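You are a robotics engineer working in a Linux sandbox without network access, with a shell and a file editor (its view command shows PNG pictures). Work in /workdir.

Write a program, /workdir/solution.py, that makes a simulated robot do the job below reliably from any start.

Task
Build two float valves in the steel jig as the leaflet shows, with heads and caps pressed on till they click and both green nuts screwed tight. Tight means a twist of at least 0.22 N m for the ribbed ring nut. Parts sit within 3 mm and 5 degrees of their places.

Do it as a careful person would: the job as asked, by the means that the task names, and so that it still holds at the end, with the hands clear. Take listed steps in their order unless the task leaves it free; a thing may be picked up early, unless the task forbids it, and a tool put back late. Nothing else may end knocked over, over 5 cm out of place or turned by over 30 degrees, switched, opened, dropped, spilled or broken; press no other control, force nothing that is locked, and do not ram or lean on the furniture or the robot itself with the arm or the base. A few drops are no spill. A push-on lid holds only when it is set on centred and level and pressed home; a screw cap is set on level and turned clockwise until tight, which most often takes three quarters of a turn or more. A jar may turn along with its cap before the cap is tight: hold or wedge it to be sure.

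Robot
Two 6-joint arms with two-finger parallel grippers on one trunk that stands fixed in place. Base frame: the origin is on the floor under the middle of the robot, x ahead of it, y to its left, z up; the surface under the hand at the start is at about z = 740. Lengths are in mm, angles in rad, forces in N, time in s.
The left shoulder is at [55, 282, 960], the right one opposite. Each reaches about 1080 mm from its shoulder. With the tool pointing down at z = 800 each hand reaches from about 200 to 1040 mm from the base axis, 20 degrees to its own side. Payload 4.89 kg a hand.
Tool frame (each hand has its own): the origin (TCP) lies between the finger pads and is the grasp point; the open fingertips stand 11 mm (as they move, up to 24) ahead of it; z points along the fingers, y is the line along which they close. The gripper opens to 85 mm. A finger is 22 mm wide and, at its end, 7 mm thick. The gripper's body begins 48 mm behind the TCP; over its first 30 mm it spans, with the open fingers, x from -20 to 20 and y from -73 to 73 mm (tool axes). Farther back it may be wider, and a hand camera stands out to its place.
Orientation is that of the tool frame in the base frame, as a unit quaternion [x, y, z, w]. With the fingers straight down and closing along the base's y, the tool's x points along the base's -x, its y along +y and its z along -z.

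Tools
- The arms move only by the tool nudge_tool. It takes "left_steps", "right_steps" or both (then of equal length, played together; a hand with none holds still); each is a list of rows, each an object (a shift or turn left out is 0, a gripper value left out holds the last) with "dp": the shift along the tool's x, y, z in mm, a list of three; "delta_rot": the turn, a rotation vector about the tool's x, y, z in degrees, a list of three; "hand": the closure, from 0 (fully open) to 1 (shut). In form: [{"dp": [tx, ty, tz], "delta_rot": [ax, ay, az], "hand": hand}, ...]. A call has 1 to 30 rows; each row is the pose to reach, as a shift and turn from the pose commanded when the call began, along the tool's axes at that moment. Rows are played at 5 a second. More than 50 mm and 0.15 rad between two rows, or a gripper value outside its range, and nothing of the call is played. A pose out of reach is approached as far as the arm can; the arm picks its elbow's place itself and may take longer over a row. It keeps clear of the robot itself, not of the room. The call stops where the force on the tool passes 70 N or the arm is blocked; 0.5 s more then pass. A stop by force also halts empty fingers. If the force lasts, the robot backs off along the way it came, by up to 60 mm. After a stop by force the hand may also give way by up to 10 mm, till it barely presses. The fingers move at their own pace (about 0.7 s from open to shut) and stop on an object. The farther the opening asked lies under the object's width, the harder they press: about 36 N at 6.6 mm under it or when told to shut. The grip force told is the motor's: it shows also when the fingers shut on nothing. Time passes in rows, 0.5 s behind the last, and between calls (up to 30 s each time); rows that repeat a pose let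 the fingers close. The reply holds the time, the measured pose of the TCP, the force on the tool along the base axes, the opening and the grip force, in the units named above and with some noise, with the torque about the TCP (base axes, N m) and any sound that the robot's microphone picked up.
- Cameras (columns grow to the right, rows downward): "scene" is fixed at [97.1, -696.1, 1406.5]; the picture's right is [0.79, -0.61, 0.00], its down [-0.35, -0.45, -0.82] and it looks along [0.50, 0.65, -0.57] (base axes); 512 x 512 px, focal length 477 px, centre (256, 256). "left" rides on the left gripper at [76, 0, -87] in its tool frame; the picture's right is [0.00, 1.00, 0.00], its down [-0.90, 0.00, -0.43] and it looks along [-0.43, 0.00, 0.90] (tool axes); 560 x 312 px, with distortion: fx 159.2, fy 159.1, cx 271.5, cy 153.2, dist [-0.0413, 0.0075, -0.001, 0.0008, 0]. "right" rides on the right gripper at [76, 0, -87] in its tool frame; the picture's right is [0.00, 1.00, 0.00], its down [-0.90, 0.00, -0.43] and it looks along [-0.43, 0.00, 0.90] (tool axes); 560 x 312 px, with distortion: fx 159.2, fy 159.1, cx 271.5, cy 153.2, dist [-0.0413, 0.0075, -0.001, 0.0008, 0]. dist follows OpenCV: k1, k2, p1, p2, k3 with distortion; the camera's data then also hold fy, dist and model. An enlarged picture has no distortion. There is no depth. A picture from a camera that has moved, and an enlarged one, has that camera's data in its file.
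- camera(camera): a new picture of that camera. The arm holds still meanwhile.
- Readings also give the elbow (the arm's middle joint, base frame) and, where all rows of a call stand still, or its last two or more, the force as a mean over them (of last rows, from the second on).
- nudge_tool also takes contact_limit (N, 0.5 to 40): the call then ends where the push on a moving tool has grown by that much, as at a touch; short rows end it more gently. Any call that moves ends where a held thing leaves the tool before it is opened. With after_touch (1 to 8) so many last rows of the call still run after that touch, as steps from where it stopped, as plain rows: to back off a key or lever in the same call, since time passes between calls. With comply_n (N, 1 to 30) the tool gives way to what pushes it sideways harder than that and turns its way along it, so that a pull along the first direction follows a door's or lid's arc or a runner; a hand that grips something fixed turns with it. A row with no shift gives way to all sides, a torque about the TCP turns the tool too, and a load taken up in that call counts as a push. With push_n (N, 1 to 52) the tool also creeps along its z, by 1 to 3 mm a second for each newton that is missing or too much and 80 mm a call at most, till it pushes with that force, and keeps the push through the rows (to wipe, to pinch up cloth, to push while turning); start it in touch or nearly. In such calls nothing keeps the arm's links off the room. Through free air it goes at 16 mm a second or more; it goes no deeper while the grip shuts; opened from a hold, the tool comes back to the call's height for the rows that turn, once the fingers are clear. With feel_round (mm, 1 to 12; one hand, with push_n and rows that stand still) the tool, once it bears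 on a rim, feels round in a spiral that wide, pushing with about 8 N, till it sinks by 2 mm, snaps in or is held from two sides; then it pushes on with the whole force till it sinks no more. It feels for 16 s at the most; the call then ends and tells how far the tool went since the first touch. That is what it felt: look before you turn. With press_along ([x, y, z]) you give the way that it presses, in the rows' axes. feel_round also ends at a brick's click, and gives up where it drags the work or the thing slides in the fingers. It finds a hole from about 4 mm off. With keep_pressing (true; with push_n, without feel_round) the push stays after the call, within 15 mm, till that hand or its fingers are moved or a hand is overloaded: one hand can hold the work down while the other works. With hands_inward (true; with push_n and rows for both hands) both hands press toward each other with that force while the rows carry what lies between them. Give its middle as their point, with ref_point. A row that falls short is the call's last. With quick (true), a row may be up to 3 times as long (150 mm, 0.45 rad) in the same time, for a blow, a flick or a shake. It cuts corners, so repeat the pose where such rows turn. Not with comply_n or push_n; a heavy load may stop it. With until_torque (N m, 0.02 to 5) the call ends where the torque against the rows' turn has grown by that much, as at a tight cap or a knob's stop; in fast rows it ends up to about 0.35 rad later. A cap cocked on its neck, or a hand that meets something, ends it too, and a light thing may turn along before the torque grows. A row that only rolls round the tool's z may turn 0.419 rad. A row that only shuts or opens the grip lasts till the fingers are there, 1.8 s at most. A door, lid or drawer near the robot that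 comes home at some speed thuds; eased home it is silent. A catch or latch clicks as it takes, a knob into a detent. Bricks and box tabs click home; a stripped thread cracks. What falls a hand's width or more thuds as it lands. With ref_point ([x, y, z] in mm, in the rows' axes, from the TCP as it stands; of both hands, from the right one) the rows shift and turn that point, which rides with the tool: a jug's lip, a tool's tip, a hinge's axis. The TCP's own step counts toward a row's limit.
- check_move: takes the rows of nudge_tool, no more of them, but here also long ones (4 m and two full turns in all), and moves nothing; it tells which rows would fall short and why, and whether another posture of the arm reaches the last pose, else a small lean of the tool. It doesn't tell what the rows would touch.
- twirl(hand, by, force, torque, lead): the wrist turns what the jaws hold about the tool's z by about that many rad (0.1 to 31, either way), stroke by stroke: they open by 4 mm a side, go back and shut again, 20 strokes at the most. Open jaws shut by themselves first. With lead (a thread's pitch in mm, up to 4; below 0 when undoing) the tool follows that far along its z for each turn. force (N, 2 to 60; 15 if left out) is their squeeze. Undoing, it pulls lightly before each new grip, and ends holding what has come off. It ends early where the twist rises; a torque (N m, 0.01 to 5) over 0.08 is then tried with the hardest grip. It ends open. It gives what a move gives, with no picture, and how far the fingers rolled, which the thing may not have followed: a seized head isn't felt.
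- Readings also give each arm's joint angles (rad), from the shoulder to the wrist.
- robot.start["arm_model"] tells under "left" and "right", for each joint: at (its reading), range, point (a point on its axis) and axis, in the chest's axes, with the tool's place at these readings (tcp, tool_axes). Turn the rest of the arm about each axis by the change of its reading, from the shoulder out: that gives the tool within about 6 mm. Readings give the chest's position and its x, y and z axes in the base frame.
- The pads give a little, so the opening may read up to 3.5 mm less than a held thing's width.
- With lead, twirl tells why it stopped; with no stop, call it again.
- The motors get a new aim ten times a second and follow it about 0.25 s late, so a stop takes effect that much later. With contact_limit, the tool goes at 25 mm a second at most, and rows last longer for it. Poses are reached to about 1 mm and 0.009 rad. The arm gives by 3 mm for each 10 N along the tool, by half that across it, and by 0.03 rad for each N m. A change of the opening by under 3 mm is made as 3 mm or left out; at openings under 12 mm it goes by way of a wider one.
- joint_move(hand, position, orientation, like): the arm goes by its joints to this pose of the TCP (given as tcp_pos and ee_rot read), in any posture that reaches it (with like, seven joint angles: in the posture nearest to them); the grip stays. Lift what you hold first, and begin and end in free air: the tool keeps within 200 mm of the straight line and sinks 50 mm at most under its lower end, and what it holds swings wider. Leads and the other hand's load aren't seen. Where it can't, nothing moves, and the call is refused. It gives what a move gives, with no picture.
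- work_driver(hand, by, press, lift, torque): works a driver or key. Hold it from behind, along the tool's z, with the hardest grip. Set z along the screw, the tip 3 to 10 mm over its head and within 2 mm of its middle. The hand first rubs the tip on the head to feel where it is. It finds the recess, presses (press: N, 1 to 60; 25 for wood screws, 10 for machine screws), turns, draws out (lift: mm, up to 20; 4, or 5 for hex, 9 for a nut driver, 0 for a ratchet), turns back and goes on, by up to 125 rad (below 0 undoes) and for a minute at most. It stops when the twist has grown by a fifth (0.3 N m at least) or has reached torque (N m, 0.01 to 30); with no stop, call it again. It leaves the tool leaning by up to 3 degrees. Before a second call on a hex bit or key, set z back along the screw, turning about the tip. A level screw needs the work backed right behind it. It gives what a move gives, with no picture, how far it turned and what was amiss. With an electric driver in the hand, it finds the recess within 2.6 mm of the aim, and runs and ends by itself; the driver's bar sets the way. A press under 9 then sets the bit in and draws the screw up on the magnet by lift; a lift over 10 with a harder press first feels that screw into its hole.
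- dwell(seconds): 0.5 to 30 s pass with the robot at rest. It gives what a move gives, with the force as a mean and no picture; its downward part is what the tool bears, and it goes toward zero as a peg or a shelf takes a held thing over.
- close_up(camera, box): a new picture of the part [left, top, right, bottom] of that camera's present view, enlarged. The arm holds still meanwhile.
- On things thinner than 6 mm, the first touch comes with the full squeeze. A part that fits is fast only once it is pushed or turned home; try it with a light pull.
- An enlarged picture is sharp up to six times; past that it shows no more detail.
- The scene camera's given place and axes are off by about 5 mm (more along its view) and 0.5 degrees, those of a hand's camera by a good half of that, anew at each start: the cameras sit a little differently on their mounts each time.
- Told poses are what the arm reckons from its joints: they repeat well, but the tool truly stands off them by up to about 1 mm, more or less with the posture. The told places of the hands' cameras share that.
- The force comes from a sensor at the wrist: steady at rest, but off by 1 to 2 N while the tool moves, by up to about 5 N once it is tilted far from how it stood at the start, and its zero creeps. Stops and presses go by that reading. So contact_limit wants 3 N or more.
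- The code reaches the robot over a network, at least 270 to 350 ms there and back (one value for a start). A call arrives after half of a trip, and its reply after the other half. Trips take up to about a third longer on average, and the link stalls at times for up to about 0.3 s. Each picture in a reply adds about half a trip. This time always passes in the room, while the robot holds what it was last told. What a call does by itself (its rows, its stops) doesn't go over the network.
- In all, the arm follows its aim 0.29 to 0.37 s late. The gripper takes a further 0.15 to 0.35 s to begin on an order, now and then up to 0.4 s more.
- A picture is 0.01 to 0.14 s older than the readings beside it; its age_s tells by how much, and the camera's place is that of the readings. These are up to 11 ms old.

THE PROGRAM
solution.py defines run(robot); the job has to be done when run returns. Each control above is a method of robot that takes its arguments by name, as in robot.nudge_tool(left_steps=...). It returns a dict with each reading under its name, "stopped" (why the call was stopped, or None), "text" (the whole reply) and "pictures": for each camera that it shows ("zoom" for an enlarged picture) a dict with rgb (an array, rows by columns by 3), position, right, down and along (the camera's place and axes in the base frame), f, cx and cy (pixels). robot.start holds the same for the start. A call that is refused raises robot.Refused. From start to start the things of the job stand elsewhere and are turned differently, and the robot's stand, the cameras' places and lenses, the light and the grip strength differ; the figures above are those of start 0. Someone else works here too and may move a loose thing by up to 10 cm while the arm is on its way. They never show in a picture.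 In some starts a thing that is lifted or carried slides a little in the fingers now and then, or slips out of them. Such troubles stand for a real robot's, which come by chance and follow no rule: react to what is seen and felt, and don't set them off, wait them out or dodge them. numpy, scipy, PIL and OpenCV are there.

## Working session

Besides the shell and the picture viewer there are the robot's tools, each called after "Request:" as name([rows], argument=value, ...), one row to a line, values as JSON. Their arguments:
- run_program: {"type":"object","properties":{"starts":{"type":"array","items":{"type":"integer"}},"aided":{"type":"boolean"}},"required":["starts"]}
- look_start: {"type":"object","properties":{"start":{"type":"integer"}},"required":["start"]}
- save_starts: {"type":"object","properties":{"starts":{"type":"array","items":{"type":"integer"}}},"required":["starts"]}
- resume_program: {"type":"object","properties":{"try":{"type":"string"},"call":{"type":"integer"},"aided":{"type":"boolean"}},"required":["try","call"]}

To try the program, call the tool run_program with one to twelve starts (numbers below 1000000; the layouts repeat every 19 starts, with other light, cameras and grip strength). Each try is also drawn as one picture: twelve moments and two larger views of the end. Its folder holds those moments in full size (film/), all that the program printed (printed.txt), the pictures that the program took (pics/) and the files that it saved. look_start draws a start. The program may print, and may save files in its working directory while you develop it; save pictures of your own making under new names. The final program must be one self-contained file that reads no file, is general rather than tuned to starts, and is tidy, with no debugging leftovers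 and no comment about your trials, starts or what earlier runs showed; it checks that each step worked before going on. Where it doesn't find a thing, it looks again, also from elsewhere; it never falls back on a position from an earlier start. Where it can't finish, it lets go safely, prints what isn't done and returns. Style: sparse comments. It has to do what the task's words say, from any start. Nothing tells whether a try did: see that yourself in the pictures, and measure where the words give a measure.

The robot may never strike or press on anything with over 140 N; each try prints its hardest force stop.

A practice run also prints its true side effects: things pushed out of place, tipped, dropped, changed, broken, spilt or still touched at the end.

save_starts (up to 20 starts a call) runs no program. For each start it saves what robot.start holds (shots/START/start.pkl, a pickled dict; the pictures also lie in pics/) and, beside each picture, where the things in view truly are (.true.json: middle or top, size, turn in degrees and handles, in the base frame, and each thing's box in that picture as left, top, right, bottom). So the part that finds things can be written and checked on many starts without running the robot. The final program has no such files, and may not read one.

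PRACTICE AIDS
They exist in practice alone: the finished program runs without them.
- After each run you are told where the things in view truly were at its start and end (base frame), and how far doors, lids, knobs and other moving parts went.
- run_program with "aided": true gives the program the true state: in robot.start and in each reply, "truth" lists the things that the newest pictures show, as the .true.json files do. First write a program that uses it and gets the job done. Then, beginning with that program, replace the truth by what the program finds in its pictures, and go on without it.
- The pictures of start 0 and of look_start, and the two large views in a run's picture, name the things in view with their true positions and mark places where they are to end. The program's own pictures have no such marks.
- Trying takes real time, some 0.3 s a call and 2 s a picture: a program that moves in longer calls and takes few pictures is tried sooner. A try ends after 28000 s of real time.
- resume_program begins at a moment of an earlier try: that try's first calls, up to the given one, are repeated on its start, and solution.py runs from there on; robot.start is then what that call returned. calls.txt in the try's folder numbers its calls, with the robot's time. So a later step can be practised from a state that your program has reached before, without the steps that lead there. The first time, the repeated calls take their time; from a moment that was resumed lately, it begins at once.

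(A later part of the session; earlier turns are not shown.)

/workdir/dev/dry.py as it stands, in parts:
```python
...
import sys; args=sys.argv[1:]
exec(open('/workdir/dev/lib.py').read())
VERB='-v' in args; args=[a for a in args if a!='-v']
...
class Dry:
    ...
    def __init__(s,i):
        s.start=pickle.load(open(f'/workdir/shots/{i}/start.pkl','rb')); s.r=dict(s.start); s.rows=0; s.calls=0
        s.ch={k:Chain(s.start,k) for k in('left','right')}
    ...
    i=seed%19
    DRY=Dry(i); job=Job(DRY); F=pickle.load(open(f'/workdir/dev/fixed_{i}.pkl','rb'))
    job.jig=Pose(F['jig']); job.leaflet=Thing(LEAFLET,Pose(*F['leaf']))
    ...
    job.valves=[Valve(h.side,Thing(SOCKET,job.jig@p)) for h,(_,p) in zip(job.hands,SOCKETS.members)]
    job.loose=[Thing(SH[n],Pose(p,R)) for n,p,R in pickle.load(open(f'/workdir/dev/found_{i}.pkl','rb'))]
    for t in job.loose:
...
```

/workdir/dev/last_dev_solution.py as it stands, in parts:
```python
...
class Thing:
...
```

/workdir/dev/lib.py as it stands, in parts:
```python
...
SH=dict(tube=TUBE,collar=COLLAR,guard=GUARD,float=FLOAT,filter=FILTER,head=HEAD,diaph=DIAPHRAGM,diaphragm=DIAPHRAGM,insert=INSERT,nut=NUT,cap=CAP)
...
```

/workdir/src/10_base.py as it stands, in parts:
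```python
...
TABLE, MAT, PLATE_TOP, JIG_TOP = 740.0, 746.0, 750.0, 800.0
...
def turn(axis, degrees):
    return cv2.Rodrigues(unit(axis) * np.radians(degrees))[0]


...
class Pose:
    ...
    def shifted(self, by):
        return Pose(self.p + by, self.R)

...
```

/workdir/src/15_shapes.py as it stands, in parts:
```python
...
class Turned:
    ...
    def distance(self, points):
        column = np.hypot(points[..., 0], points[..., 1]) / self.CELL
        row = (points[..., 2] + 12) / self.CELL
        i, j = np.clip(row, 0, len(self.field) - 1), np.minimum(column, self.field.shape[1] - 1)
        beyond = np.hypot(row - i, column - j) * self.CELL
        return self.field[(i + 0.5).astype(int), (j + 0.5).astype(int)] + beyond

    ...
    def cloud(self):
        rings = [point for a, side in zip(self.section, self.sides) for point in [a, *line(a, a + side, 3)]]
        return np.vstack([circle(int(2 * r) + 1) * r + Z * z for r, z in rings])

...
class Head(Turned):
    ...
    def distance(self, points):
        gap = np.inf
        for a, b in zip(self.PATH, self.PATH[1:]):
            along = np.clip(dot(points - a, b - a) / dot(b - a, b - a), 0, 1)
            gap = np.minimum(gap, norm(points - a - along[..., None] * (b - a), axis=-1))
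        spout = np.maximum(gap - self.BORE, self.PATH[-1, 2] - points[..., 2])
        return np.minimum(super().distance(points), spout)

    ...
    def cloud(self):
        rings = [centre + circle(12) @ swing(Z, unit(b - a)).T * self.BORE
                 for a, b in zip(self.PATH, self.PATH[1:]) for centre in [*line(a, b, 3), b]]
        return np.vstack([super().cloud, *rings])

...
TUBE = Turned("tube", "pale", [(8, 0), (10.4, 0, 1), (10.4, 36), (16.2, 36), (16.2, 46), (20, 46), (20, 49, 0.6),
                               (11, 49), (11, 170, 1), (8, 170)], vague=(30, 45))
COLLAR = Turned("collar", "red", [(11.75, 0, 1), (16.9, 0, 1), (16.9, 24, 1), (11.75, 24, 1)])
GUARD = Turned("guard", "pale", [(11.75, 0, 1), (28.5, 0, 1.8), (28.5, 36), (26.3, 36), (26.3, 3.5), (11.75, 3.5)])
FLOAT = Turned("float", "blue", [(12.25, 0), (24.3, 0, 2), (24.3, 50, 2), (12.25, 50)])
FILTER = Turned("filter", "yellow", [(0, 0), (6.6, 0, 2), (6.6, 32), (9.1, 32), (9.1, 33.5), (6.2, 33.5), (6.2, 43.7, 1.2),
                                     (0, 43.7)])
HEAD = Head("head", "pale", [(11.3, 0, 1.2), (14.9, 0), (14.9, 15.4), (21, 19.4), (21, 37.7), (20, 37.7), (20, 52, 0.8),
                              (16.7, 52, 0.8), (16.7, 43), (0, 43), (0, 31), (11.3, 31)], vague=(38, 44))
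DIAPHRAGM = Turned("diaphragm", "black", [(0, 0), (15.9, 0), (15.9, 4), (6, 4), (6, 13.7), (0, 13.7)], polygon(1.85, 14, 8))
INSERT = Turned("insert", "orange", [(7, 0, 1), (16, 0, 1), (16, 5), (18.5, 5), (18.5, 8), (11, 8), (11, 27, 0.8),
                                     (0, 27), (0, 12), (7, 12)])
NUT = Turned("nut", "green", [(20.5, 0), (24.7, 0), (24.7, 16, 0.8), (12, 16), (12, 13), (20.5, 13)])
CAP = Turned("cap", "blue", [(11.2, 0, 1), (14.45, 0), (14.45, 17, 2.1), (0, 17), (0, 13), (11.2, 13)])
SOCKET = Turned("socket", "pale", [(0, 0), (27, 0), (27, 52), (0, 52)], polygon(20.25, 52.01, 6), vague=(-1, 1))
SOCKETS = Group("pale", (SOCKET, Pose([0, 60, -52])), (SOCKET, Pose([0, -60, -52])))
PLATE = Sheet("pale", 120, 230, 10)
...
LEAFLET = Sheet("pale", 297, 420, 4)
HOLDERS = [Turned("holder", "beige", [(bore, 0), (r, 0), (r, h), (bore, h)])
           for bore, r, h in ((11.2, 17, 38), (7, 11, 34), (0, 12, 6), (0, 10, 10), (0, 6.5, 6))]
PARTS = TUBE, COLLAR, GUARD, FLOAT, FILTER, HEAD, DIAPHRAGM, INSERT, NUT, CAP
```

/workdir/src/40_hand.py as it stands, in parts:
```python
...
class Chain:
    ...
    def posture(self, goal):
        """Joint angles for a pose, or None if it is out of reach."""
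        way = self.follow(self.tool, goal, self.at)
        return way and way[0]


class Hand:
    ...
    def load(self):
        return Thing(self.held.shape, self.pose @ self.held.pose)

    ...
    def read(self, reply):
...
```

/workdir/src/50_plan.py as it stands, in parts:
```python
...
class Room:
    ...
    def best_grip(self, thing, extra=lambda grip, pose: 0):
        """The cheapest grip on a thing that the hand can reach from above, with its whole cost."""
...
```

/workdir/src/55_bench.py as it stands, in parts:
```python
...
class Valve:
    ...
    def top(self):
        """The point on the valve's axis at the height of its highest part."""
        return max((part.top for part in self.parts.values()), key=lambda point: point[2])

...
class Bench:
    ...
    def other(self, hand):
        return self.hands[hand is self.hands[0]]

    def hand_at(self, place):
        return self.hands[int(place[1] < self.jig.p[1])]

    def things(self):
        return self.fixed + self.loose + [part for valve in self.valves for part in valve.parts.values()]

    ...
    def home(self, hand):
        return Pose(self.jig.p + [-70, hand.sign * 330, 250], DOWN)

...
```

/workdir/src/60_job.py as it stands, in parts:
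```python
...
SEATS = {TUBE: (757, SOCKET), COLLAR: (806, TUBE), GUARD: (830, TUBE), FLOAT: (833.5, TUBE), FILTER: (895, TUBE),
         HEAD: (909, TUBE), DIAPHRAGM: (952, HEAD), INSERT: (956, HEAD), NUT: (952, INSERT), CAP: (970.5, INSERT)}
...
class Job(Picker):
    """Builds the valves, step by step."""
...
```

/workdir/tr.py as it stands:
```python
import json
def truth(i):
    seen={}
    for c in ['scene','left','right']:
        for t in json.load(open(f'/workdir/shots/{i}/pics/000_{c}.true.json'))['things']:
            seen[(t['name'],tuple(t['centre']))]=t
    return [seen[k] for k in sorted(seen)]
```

View /tmp/a.png

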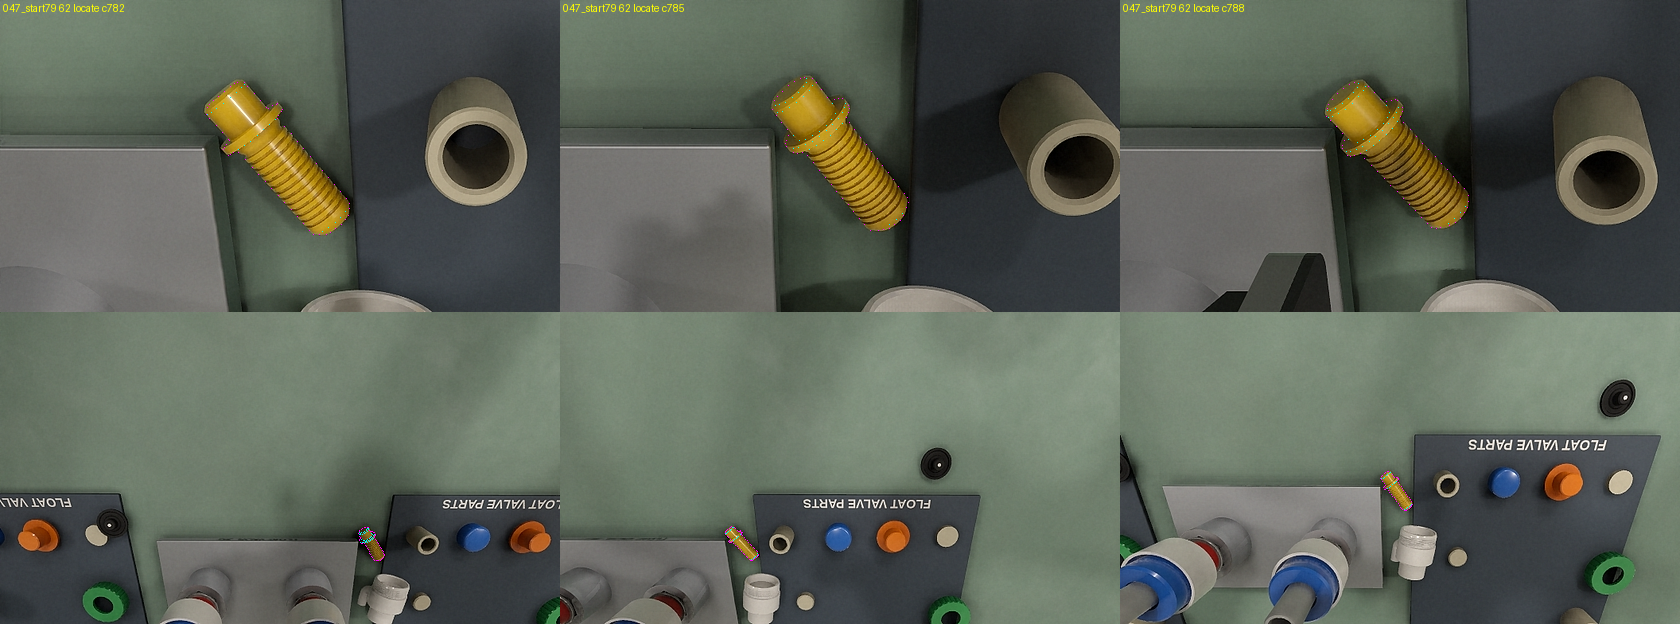

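```bash
cd /workdir; grep -h -B1 "slipped" runs/04[67]_*/log.txt runs/03*/log.txt runs/02[45]*/log.txt | grep "reply" | cut -c1-70; grep -h -A6 "slipped" runs/047_start76/log.txt | grep -v " way " | cut -c1-150 | head; grep -h -A25 "slipped" runs/047_start76/log.txt | grep found | cut -c1-150
cat > dev/t_drop.py <<'EOF'
"""how often a part that lies anywhere near the jig has no grip"""
import sys; args=sys.argv[1:]
exec(open('/workdir/dev/lib.py').read())
class Stub:
    Refused=KeyError
    def __init__(s,i): s.start=pickle.load(open(f'/workdir/shots/{i}/start.pkl','rb'))
def bench(i,shape):
    job=Job(Stub(i)); F=pickle.load(open(f'/workdir/dev/fixed_{i}.pkl','rb'))
    job.jig=Pose(F['jig']); job.leaflet=Thing(LEAFLET,Pose(*F['leaf']))
    job.fixed=[job.leaflet,Thing(PLATE,job.jig@Pose([-60,0,-50]))]+[Thing(HOLDERS[k],Pose(p)) for k,p in F['holders']]
    job.valves=[Valve(h.side,Thing(SOCKET,job.jig@p)) for h,(_,p) in zip(job.hands,SOCKETS.members)]
    k=PARTS.index(shape)
    job.loose=[Thing(SH[n],Pose(p,R)) for n,p,R in pickle.load(open(f'/workdir/dev/found_{i}.pkl','rb')) if PARTS.index(SH[n])>k]
    for v in job.valves:
        for s in PARTS[:k]: v.parts[s]=Thing(s,Pose([*v.top[:2],SEATS[s][0]],turn(Z,-90)))
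    for h in job.hands: h.aim=h.pose=job.home(h); h.q=h.chain.posture(h.aim)
    return job
LIE={TUBE:86,COLLAR:90,GUARD:90,FLOAT:90,FILTER:85,HEAD:80,INSERT:109,CAP:90,NUT:90,DIAPHRAGM:135}
N=int(args[0])
for name in args[1:]:
    shape=SH[name]; rng=np.random.default_rng(1); res={}; t0=time.time(); bad=[]
    for n in range(N):
        job=bench(int(rng.integers(19)),shape)
        cls=rng.choice(['lie'] if shape in(TUBE,FILTER) else ['lie','up','down'])
        for _ in range(200):
            R=turn(Z,rng.uniform(0,360))@turn(Y,{'lie':LIE[shape],'up':0,'down':180}[cls])@turn(Z,rng.choice([-130,130]))
            p=job.jig.p+[rng.uniform(-110,110),rng.uniform(-200,200),0]
            t=Thing(shape,Pose(p-R@shape.middle,R)); d=np.abs(p-job.jig.p)
            level=PLATE_TOP if d[0]<60 and d[1]<115 else MAT if d[1]>150 else TABLE
            t.pose=t.pose.shifted(Z*(level+0.1-t.cloud[:,2].min()))
            if min(o.distance(t.cloud).min() for o in job.things())>0: break
        job.loose.append(t)
        gs=[job.best_grip(job.hand_at(t.middle),t)]
        if gs[0][0] is None: gs.append(job.best_grip(job.other(job.hand_at(t.middle)),t))
        g=gs[-1][0]; key=(cls,'plate' if level==PLATE_TOP else 'off')
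        res.setdefault(key,[]).append(g.kind if g else 'NONE')
        if not g: bad.append((cls[0],*(t.middle-job.jig.p)[:2].round().astype(int).tolist()))
    print(name,'%.1fs'%((time.time()-t0)/N),' | '.join(f"{k[0]}/{k[1]} "+','.join(f'{x}{v.count(x)}' for x in sorted(set(v))) for k,v in sorted(res.items())),flush=True)
    if '-v' in sys.argv[0:1]: print('     ',bad)
EOF
export OMP_NUM_THREADS=1 OPENBLAS_NUM_THREADS=1; (python dev/t_drop.py 60 tube collar guard float filter > /tmp/o1 2>&1 & python dev/t_drop.py 60 head diaphragm insert nut cap > /tmp/o2 2>&1; wait; cat /tmp/o1 /tmp/o2)
```

```text
[553 762s]     reply right [ 629.9 -388.8  851.9] F [0.2 1.2 0.4] open
[889 1220s]     reply left [643.  171.1 942.3] F [ 0.9 -0.4  0.4] open
[547 724s]     reply left [573.8  95.4 912.6] F [ 1.1 -0.5  0.1] open 
[98 145s]     reply right [655.6 -73.7 989.7] F [-0.1  0.3  0.7] open 
[661 1043s]     reply left [705.6 336.4 815.7] F [-1.5  0.5 -0.1] open
[553 762s] TROUBLE the head slipped from the fingers
[553 762s] STATE
--
[889 1220s] TROUBLE the nut slipped from the fingers
[889 1220s] STATE
[568 777s] found [('head', array([ 628., -404.,  777.]), 21, 0.78)]
[904 1236s] found [('nut', array([638., 244., 754.]), 0, 0.83)]
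tube 0.4s lie/off side38 | lie/plate NONE1,side21
collar 0.3s down/off NONE14 | down/plate NONE9 | lie/off NONE1,side9 | lie/plate NONE4,side3 | up/off top14 | up/plate slant4,top2
guard 0.4s down/off bottom10 | down/plate NONE2,bottom4 | lie/off side12 | lie/plate NONE2,side7 | up/off top11 | up/plate NONE1,slant3,top8
float 0.6s down/off bottom10 | down/plate NONE4,bottom7 | lie/off side11 | lie/plate NONE2,side4 | up/off top13 | up/plate NONE2,slant3,top4
filter 3.2s lie/off NONE8,side36 | lie/plate NONE9,side7
head 0.5s down/off bottom11 | down/plate NONE3,bottom4 | lie/off side10 | lie/plate NONE2,side9 | up/off top12 | up/plate NONE6,top3
diaphragm 1.6s down/off NONE2,bottom13 | down/plate NONE8 | lie/off NONE5,bottom1,side5 | lie/plate NONE1,bottom3,side3 | up/off slant7,top7 | up/plate NONE1,slant4
insert 1.2s down/off NONE2,bottom10 | down/plate NONE8 | lie/off NONE1,side9 | lie/plate NONE3,side6 | up/off slant3,top12 | up/plate NONE1,slant5
nut 1.1s down/off bottom10 | down/plate NONE5 | lie/off side13 | lie/plate NONE1,side4 | up/off slant2,top18 | up/plate NONE1,slant6
cap 1.7s down/off NONE2,bottom12 | down/plate NONE5 | lie/off NONE1,side16 | lie/plate NONE3,side4 | up/off slant6,top6 | up/plate NONE1,slant4
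```

```bash
cd /workdir && ls && wc -l src/*.py
```

```text
dev
pics
runs
shots
solution.py
src
start0
tr.py
  135 src/10_base.py
  222 src/15_shapes.py
   83 src/20_view.py
  188 src/25_fit.py
  321 src/30_find.py
  248 src/40_hand.py
  159 src/50_plan.py
  177 src/55_bench.py
  503 src/60_job.py
 2036 total
```

```bash
cd /workdir && cat src/10_base.py src/15_shapes.py
```

```text
"""Builds two float valves in the steel jig, as the leaflet shows."""
from collections import namedtuple
from contextlib import contextmanager
from functools import cached_property, lru_cache
from itertools import cycle, islice, product

import cv2
import numpy as np
from scipy.spatial import cKDTree
from scipy.spatial.transform import Rotation

X, Y, Z = np.eye(3)
DOWN = np.diag([-1.0, 1.0, -1.0])
TABLE, MAT, PLATE_TOP, JIG_TOP = 740.0, 746.0, 750.0, 800.0
norm = np.linalg.norm

# Hue and its tolerance, then where saturation and brightness fade in and out.
COLOURS = {
    "red": (-1, 7, (0.22, 0.38, 2, 3), (0.1, 0.2, 8, 9)),
    "orange": (22, 8, (0.24, 0.38, 2, 3), (0.2, 0.35, 8, 9)),
    "yellow": (46, 8, (0.4, 0.55, 2, 3), (0.2, 0.35, 8, 9)),
    "green": (135, 20, (0.28, 0.42, 2, 3), (0.1, 0.2, 8, 9)),
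    "blue": (218, 14, (0.38, 0.55, 2, 3), (0.1, 0.2, 8, 9)),
    "beige": (45, 18, (0.08, 0.13, 0.42, 0.55), (0.2, 0.35, 8, 9)),
    "pale": (0, 180, (-2, -1, 0.08, 0.135), (0.3, 0.45, 8, 9)),
    "black": (0, 180, (-2, -1, 0.13, 0.24), (-2, -1, 0.25, 0.38)),
}


class Trouble(Exception):
    """A step went wrong and may be tried again."""


class OutOfReach(Trouble):
    """A move was not begun, as there is no way for it."""


class Lost(Trouble):
    """Things near a place are not where they were thought to be."""

    def __init__(self, why, place):
        super().__init__(why)
        self.place = place


class Slipped(Lost):
    """A part has left the fingers."""

    def __init__(self, thing):
        super().__init__(f"the {thing.shape.name} slipped from the fingers", thing.middle)
        self.thing = thing


def unit(v):
    v = np.asarray(v, float)
    return v / np.maximum(norm(v, axis=-1, keepdims=True), 1e-9)


def dot(a, b):
    return np.einsum("...i,...i", a, b)


def turn(axis, degrees):
    return cv2.Rodrigues(unit(axis) * np.radians(degrees))[0]


def spin(vector):
    return cv2.Rodrigues(np.asarray(vector, float))[0]


def rotvec(R):
    return Rotation.from_matrix(R).as_rotvec()


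def angle(a, b):
    return np.degrees(np.arctan2(norm(np.cross(a, b)), np.dot(a, b)))


def swing(a, b):
    """The smallest rotation that takes direction a to b."""
    axis = np.cross(a, b)
    if norm(axis) < 1e-6:
        axis = np.cross(a, X if abs(a[0]) < 0.9 else Y)
    return turn(axis, angle(a, b))


def down(yaw):
    """The tool pointing down; at yaw 0 its camera is on the robot's side."""
    return turn(Z, yaw) @ DOWN


def heading(v):
    return np.degrees(np.arctan2(v[1], v[0]))


def wrap(degrees, period=360):
    return (degrees + period / 2) % period - period / 2


def ramp(x, low, high):
    return np.clip((x - low) / (high - low), 0, 1)


class Pose:
    def __init__(self, p, R=np.eye(3)):
        self.p, self.R = np.array(p, float), np.array(R, float)

    def __matmul__(self, other):
        if isinstance(other, Pose):
            return Pose(self.p + self.R @ other.p, self.R @ other.R)
        return np.asarray(other, float) @ self.R.T + self.p

    def back(self, by):
        return Pose(self.p - by * self.axis, self.R)

    def inv(self):
        return Pose(-self.R.T @ self.p, self.R.T)

    def shifted(self, by):
        return Pose(self.p + by, self.R)

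    def turned(self, R, about):
        return Pose(about + R @ (self.p - about), R @ self.R)

    @property
    def axis(self):
        return self.R[:, 2]


MOUNT = Pose([76, 0, -87], turn(Y, -25.44) @ turn(Z, 90))


def tip_ahead(opening):
    """How far the fingertips stand ahead of the TCP."""
    return 11 + 0.93 * (np.sqrt(57.1 ** 2 - (opening / 2 - 5) ** 2) - 43)


def circle(count):
    around = (np.arange(count) + 0.5) * 2 * np.pi / count
    return np.c_[np.cos(around), np.sin(around), np.zeros(count)]


def line(a, b, step):
    count = max(1, int(norm(np.subtract(b, a)) / step + 0.5))
    return a + np.outer((np.arange(count) + 0.5) / count, np.subtract(b, a))


def edge_rows(points, tangents, outward, play):
    """Rows of: place, direction, the way out of the body (zero on a crease), likely error."""
    rows = np.zeros((len(points), 10))
    rows[:, :3], rows[:, 3:6], rows[:, 6:9], rows[:, 9] = points, tangents, outward, play
    return rows


class Turned:
    """A body of revolution, from the corners (radius, height, chamfer) of its section."""
    CELL = 0.2

    def __init__(self, name, colour, corners, lines=(), vague=(0, 0)):
        self.name, self.colour, self.lines, self.vague = name, colour, lines, vague
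        plain, section = np.array([corner[:2] for corner in corners], float), []
        for i, corner in enumerate(corners):
            ways = (plain[i - 1], plain[(i + 1) % len(plain)]) if corner[2:] else (plain[i],)
            section += [plain[i] + unit(way - plain[i]) * sum(corner[2:]) for way in ways]
        self.section = np.array(section)
        self.sides = np.roll(self.section, -1, 0) - self.section
        self.radius, self.height = self.section.max(0)
        self.middle = Z * self.height / 2
        self.size = np.hypot(self.radius, self.height / 2)

    @cached_property
    def field(self):
        r, z = np.meshgrid(np.arange(0, self.radius + 12, self.CELL), np.arange(-12, self.height + 12, self.CELL))
        at, gap, inside = np.dstack([r, z]), np.inf, False
        for a, side in zip(self.section, self.sides):
            if a[0] or side[0]:
                along = np.clip(dot(at - a, side) / dot(side, side), 0, 1)
                gap = np.minimum(gap, norm(at - a - along[..., None] * side, axis=-1))
                if side[1]:
                    crosses = (z > a[1]) != (z > a[1] + side[1])
                    inside ^= crosses & (r < a[0] + side[0] * (z - a[1]) / side[1])
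        return np.where(inside, -gap, gap).astype(np.float32)

    def distance(self, points):
        column = np.hypot(points[..., 0], points[..., 1]) / self.CELL
        row = (points[..., 2] + 12) / self.CELL
        i, j = np.clip(row, 0, len(self.field) - 1), np.minimum(column, self.field.shape[1] - 1)
        beyond = np.hypot(row - i, column - j) * self.CELL
        return self.field[(i + 0.5).astype(int), (j + 0.5).astype(int)] + beyond

    @cached_property
    def cloud(self):
        rings = [point for a, side in zip(self.section, self.sides) for point in [a, *line(a, a + side, 3)]]
        return np.vstack([circle(int(2 * r) + 1) * r + Z * z for r, z in rings])

    def edges(self, eye):
        normals = unit(self.sides[:, ::-1] * [1, -1])
        lengths = norm(self.sides, axis=1)
        rows = []
        for i, (r, z) in enumerate(self.section):
            if r > 0 and not self.vague[0] < z < self.vague[1]:
                out = circle(int(np.clip(3 * r, 16, 64)))
                points = out * r + Z * z
                before, after = (out * n[0] + Z * n[1] for n in (normals[i - 1], normals[i]))
                a, b = dot(before, unit(eye - points)), dot(after, unit(eye - points))
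                convex = dot(self.sides[i - 1], normals[i]) > 0
                rim = (a * b < 0) & convex
                play = 0.45 if min(lengths[i - 1], lengths[i]) < 2.5 else 0.25
                found = edge_rows(points, np.cross(Z, out), (before + after) * rim[:, None], np.where(rim, 0.12, play))
                rows.append(found[rim | (np.minimum(a, b) > 0.22)])
            n = normals[i]
            cosine = (n[0] * r + n[1] * (z - eye[2])) / (n[0] * np.hypot(*eye[:2]) + 1e-9)
            if lengths[i] > 2.5 and n[0] > 0.1 and abs(cosine) < 1:
                steps = line(self.section[i], self.section[i] + self.sides[i], 2.5)
                for sign in (1, -1):
                    out = turn(Z, heading(eye) + sign * np.degrees(np.arccos(cosine))) @ X
                    rows.append(edge_rows(steps[:, :1] * out + steps[:, 1:] * Z, n[0] * Z - n[1] * out,
                                          n[0] * out + n[1] * Z, 0.12))
        rows += [edge_rows(line(a, b, 2), unit(b - a), 0, 0.15) for a, b in self.lines]
        return np.vstack(rows)


class Head(Turned):
    """The valve's head: a turned body with a bent spout on its x side."""
    BORE = 5.5
    PATH = np.array([[20, 0, 29], [25.5, 0, 28.6], [28.3, 0, 26.3], [29, 0, 23], [29, 0, 5.8]])

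    def __init__(self, *section, **details):
        super().__init__(*section, **details)
        self.size += 8

    def distance(self, points):
        gap = np.inf
        for a, b in zip(self.PATH, self.PATH[1:]):
            along = np.clip(dot(points - a, b - a) / dot(b - a, b - a), 0, 1)
            gap = np.minimum(gap, norm(points - a - along[..., None] * (b - a), axis=-1))
        spout = np.maximum(gap - self.BORE, self.PATH[-1, 2] - points[..., 2])
        return np.minimum(super().distance(points), spout)

    @cached_property
    def cloud(self):
        rings = [centre + circle(12) @ swing(Z, unit(b - a)).T * self.BORE
                 for a, b in zip(self.PATH, self.PATH[1:]) for centre in [*line(a, b, 3), b]]
        return np.vstack([super().cloud, *rings])

    def edges(self, eye):
        rows = [super().edges(eye)]
        for a, b in zip(self.PATH, self.PATH[1:]):
            centres = line(a, b, 1.5)
            across = unit(np.cross(b - a, eye - centres))
            rows += [edge_rows(centres + out * self.BORE, unit(b - a), out, 0.15) for out in (across, -across)]
        out = circle(20)
        end = self.PATH[-1] + out * self.BORE
        rim = dot(out, eye - end) * dot(-Z, eye - end) < 0
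        return np.vstack(rows + [edge_rows(end, np.cross(Z, out), out - Z, 0.15)[rim]])


class Blocks:
    """A body made of boxes, each given by two corners."""

    def __init__(self, boxes):
        boxes = np.sort(np.array(boxes, float), axis=1)
        self.centres, self.halves = boxes.mean(1), (boxes[:, 1] - boxes[:, 0]) / 2
        low, high = boxes[:, 0].min(0), boxes[:, 1].max(0)
        self.middle, self.size = (low + high) / 2, norm(high - low) / 2

    def distance(self, points):
        gap = np.inf
        for centre, half in zip(self.centres, self.halves):
            x, y, z = (np.abs(points[..., k] - centre[k]) - half[k] for k in range(3))
            outside = np.sqrt(np.maximum(x, 0) ** 2 + np.maximum(y, 0) ** 2 + np.maximum(z, 0) ** 2)
            gap = np.minimum(gap, outside + np.minimum(np.maximum(np.maximum(x, y), z), 0))
        return gap

    @cached_property
    def cloud(self):
        points = []
        for centre, half in zip(self.centres, self.halves):
            grid = np.stack(np.meshgrid(*(np.linspace(-1, 1, int(h / 3) + 2) for h in half)), -1).reshape(-1, 3)
            points.append(centre + half * grid[np.abs(grid).max(1) == 1])
        return np.vstack(points)


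class Sheet(Blocks):
    """A board that stretches along x from the middle of its lower edge."""

    def __init__(self, colour, length, width, thickness):
        super().__init__([[(0, -width / 2, -thickness), (length, width / 2, 0)]])
        self.colour = colour
        self.corners = np.array([[0, -0.5, 0], [0, 0.5, 0], [1, 0.5, 0], [1, -0.5, 0]]) * [length, width, 0]

    def edges(self, eye):
        return np.vstack([edge_rows(line(a, b, 5), unit(b - a), np.cross(Z, unit(b - a)), 0.3)
                          for a, b in zip(self.corners, np.roll(self.corners, -1, 0))])


class Group:
    """Shapes that are fixed to each other, each at its pose."""

    def __init__(self, colour, *members):
        self.colour, self.members = colour, members
        self.cloud = np.vstack([pose @ shape.cloud for shape, pose in members])
        self.middle = (self.cloud.min(0) + self.cloud.max(0)) / 2
        self.size = norm(self.cloud - self.middle, axis=1).max()

    def distance(self, points):
        return np.min([shape.distance(pose.inv() @ points) for shape, pose in self.members], axis=0)

    def edges(self, eye):
        rows = []
        for shape, pose in self.members:
            own = shape.edges(pose.inv() @ eye)
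            rows.append(edge_rows(pose @ own[:, :3], own[:, 3:6] @ pose.R.T, own[:, 6:9] @ pose.R.T, own[:, 9]))
        return np.vstack(rows)


@lru_cache(maxsize=None)
def gripper(opening, whole=True):
    """The fingers at an opening in whole mm; with `whole`, also the palm, camera and wrist."""
    h, t = opening / 2, tip_ahead(opening)
    finger = [[(-11, h, t - 37.5), (11, h + 7, t)], [(-8, h + 7, t - 45), (8, h + 14.5, t - 6)],
              [(-14, h + 7, t - 56), (14, h + 24, t - 36)], [(-14, h + 7, t - 70), (14, h + 33, t - 45)]]
    body = []
    if whole:
        finger += [[(-19.5, h + 1, t - 62), (19.5, h + 16, t - 40)], [(-14, h + 7, -58), (14, 51 + h / 2, -34)]]
        body = [[(-20, -45, -100), (20, 45, -48)], [(-20, -73, -88), (20, 73, -56)], [(-38, -38, -175), (38, 38, -88)],
                [(-58, -17, -122), (101, 17, -80)]]
    return Blocks(finger + [np.array(box) * [1, -1, 1] for box in finger] + body)


def polygon(radius, z, count):
    corners = circle(count) @ turn(Z, 180 / count).T * radius + Z * z
    return list(zip(corners, np.roll(corners, 1, 0)))


TUBE = Turned("tube", "pale", [(8, 0), (10.4, 0, 1), (10.4, 36), (16.2, 36), (16.2, 46), (20, 46), (20, 49, 0.6),
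                               (11, 49), (11, 170, 1), (8, 170)], vague=(30, 45))
COLLAR = Turned("collar", "red", [(11.75, 0, 1), (16.9, 0, 1), (16.9, 24, 1), (11.75, 24, 1)])
GUARD = Turned("guard", "pale", [(11.75, 0, 1), (28.5, 0, 1.8), (28.5, 36), (26.3, 36), (26.3, 3.5), (11.75, 3.5)])
FLOAT = Turned("float", "blue", [(12.25, 0), (24.3, 0, 2), (24.3, 50, 2), (12.25, 50)])
FILTER = Turned("filter", "yellow", [(0, 0), (6.6, 0, 2), (6.6, 32), (9.1, 32), (9.1, 33.5), (6.2, 33.5), (6.2, 43.7, 1.2),
                                     (0, 43.7)])
HEAD = Head("head", "pale", [(11.3, 0, 1.2), (14.9, 0), (14.9, 15.4), (21, 19.4), (21, 37.7), (20, 37.7), (20, 52, 0.8),
                              (16.7, 52, 0.8), (16.7, 43), (0, 43), (0, 31), (11.3, 31)], vague=(38, 44))
DIAPHRAGM = Turned("diaphragm", "black", [(0, 0), (15.9, 0), (15.9, 4), (6, 4), (6, 13.7), (0, 13.7)], polygon(1.85, 14, 8))
INSERT = Turned("insert", "orange", [(7, 0, 1), (16, 0, 1), (16, 5), (18.5, 5), (18.5, 8), (11, 8), (11, 27, 0.8),
                                     (0, 27), (0, 12), (7, 12)])
NUT = Turned("nut", "green", [(20.5, 0), (24.7, 0), (24.7, 16, 0.8), (12, 16), (12, 13), (20.5, 13)])
CAP = Turned("cap", "blue", [(11.2, 0, 1), (14.45, 0), (14.45, 17, 2.1), (0, 17), (0, 13), (11.2, 13)])
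SOCKET = Turned("socket", "pale", [(0, 0), (27, 0), (27, 52), (0, 52)], polygon(20.25, 52.01, 6), vague=(-1, 1))
SOCKETS = Group("pale", (SOCKET, Pose([0, 60, -52])), (SOCKET, Pose([0, -60, -52])))
PLATE = Sheet("pale", 120, 230, 10)
TRUNK = Blocks([[(-300, -280, 0), (160, 280, 900)]])
LEAFLET = Sheet("pale", 297, 420, 4)
HOLDERS = [Turned("holder", "beige", [(bore, 0), (r, 0), (r, h), (bore, h)])
           for bore, r, h in ((11.2, 17, 38), (7, 11, 34), (0, 12, 6), (0, 10, 10), (0, 6.5, 6))]
PARTS = TUBE, COLLAR, GUARD, FLOAT, FILTER, HEAD, DIAPHRAGM, INSERT, NUT, CAP
```

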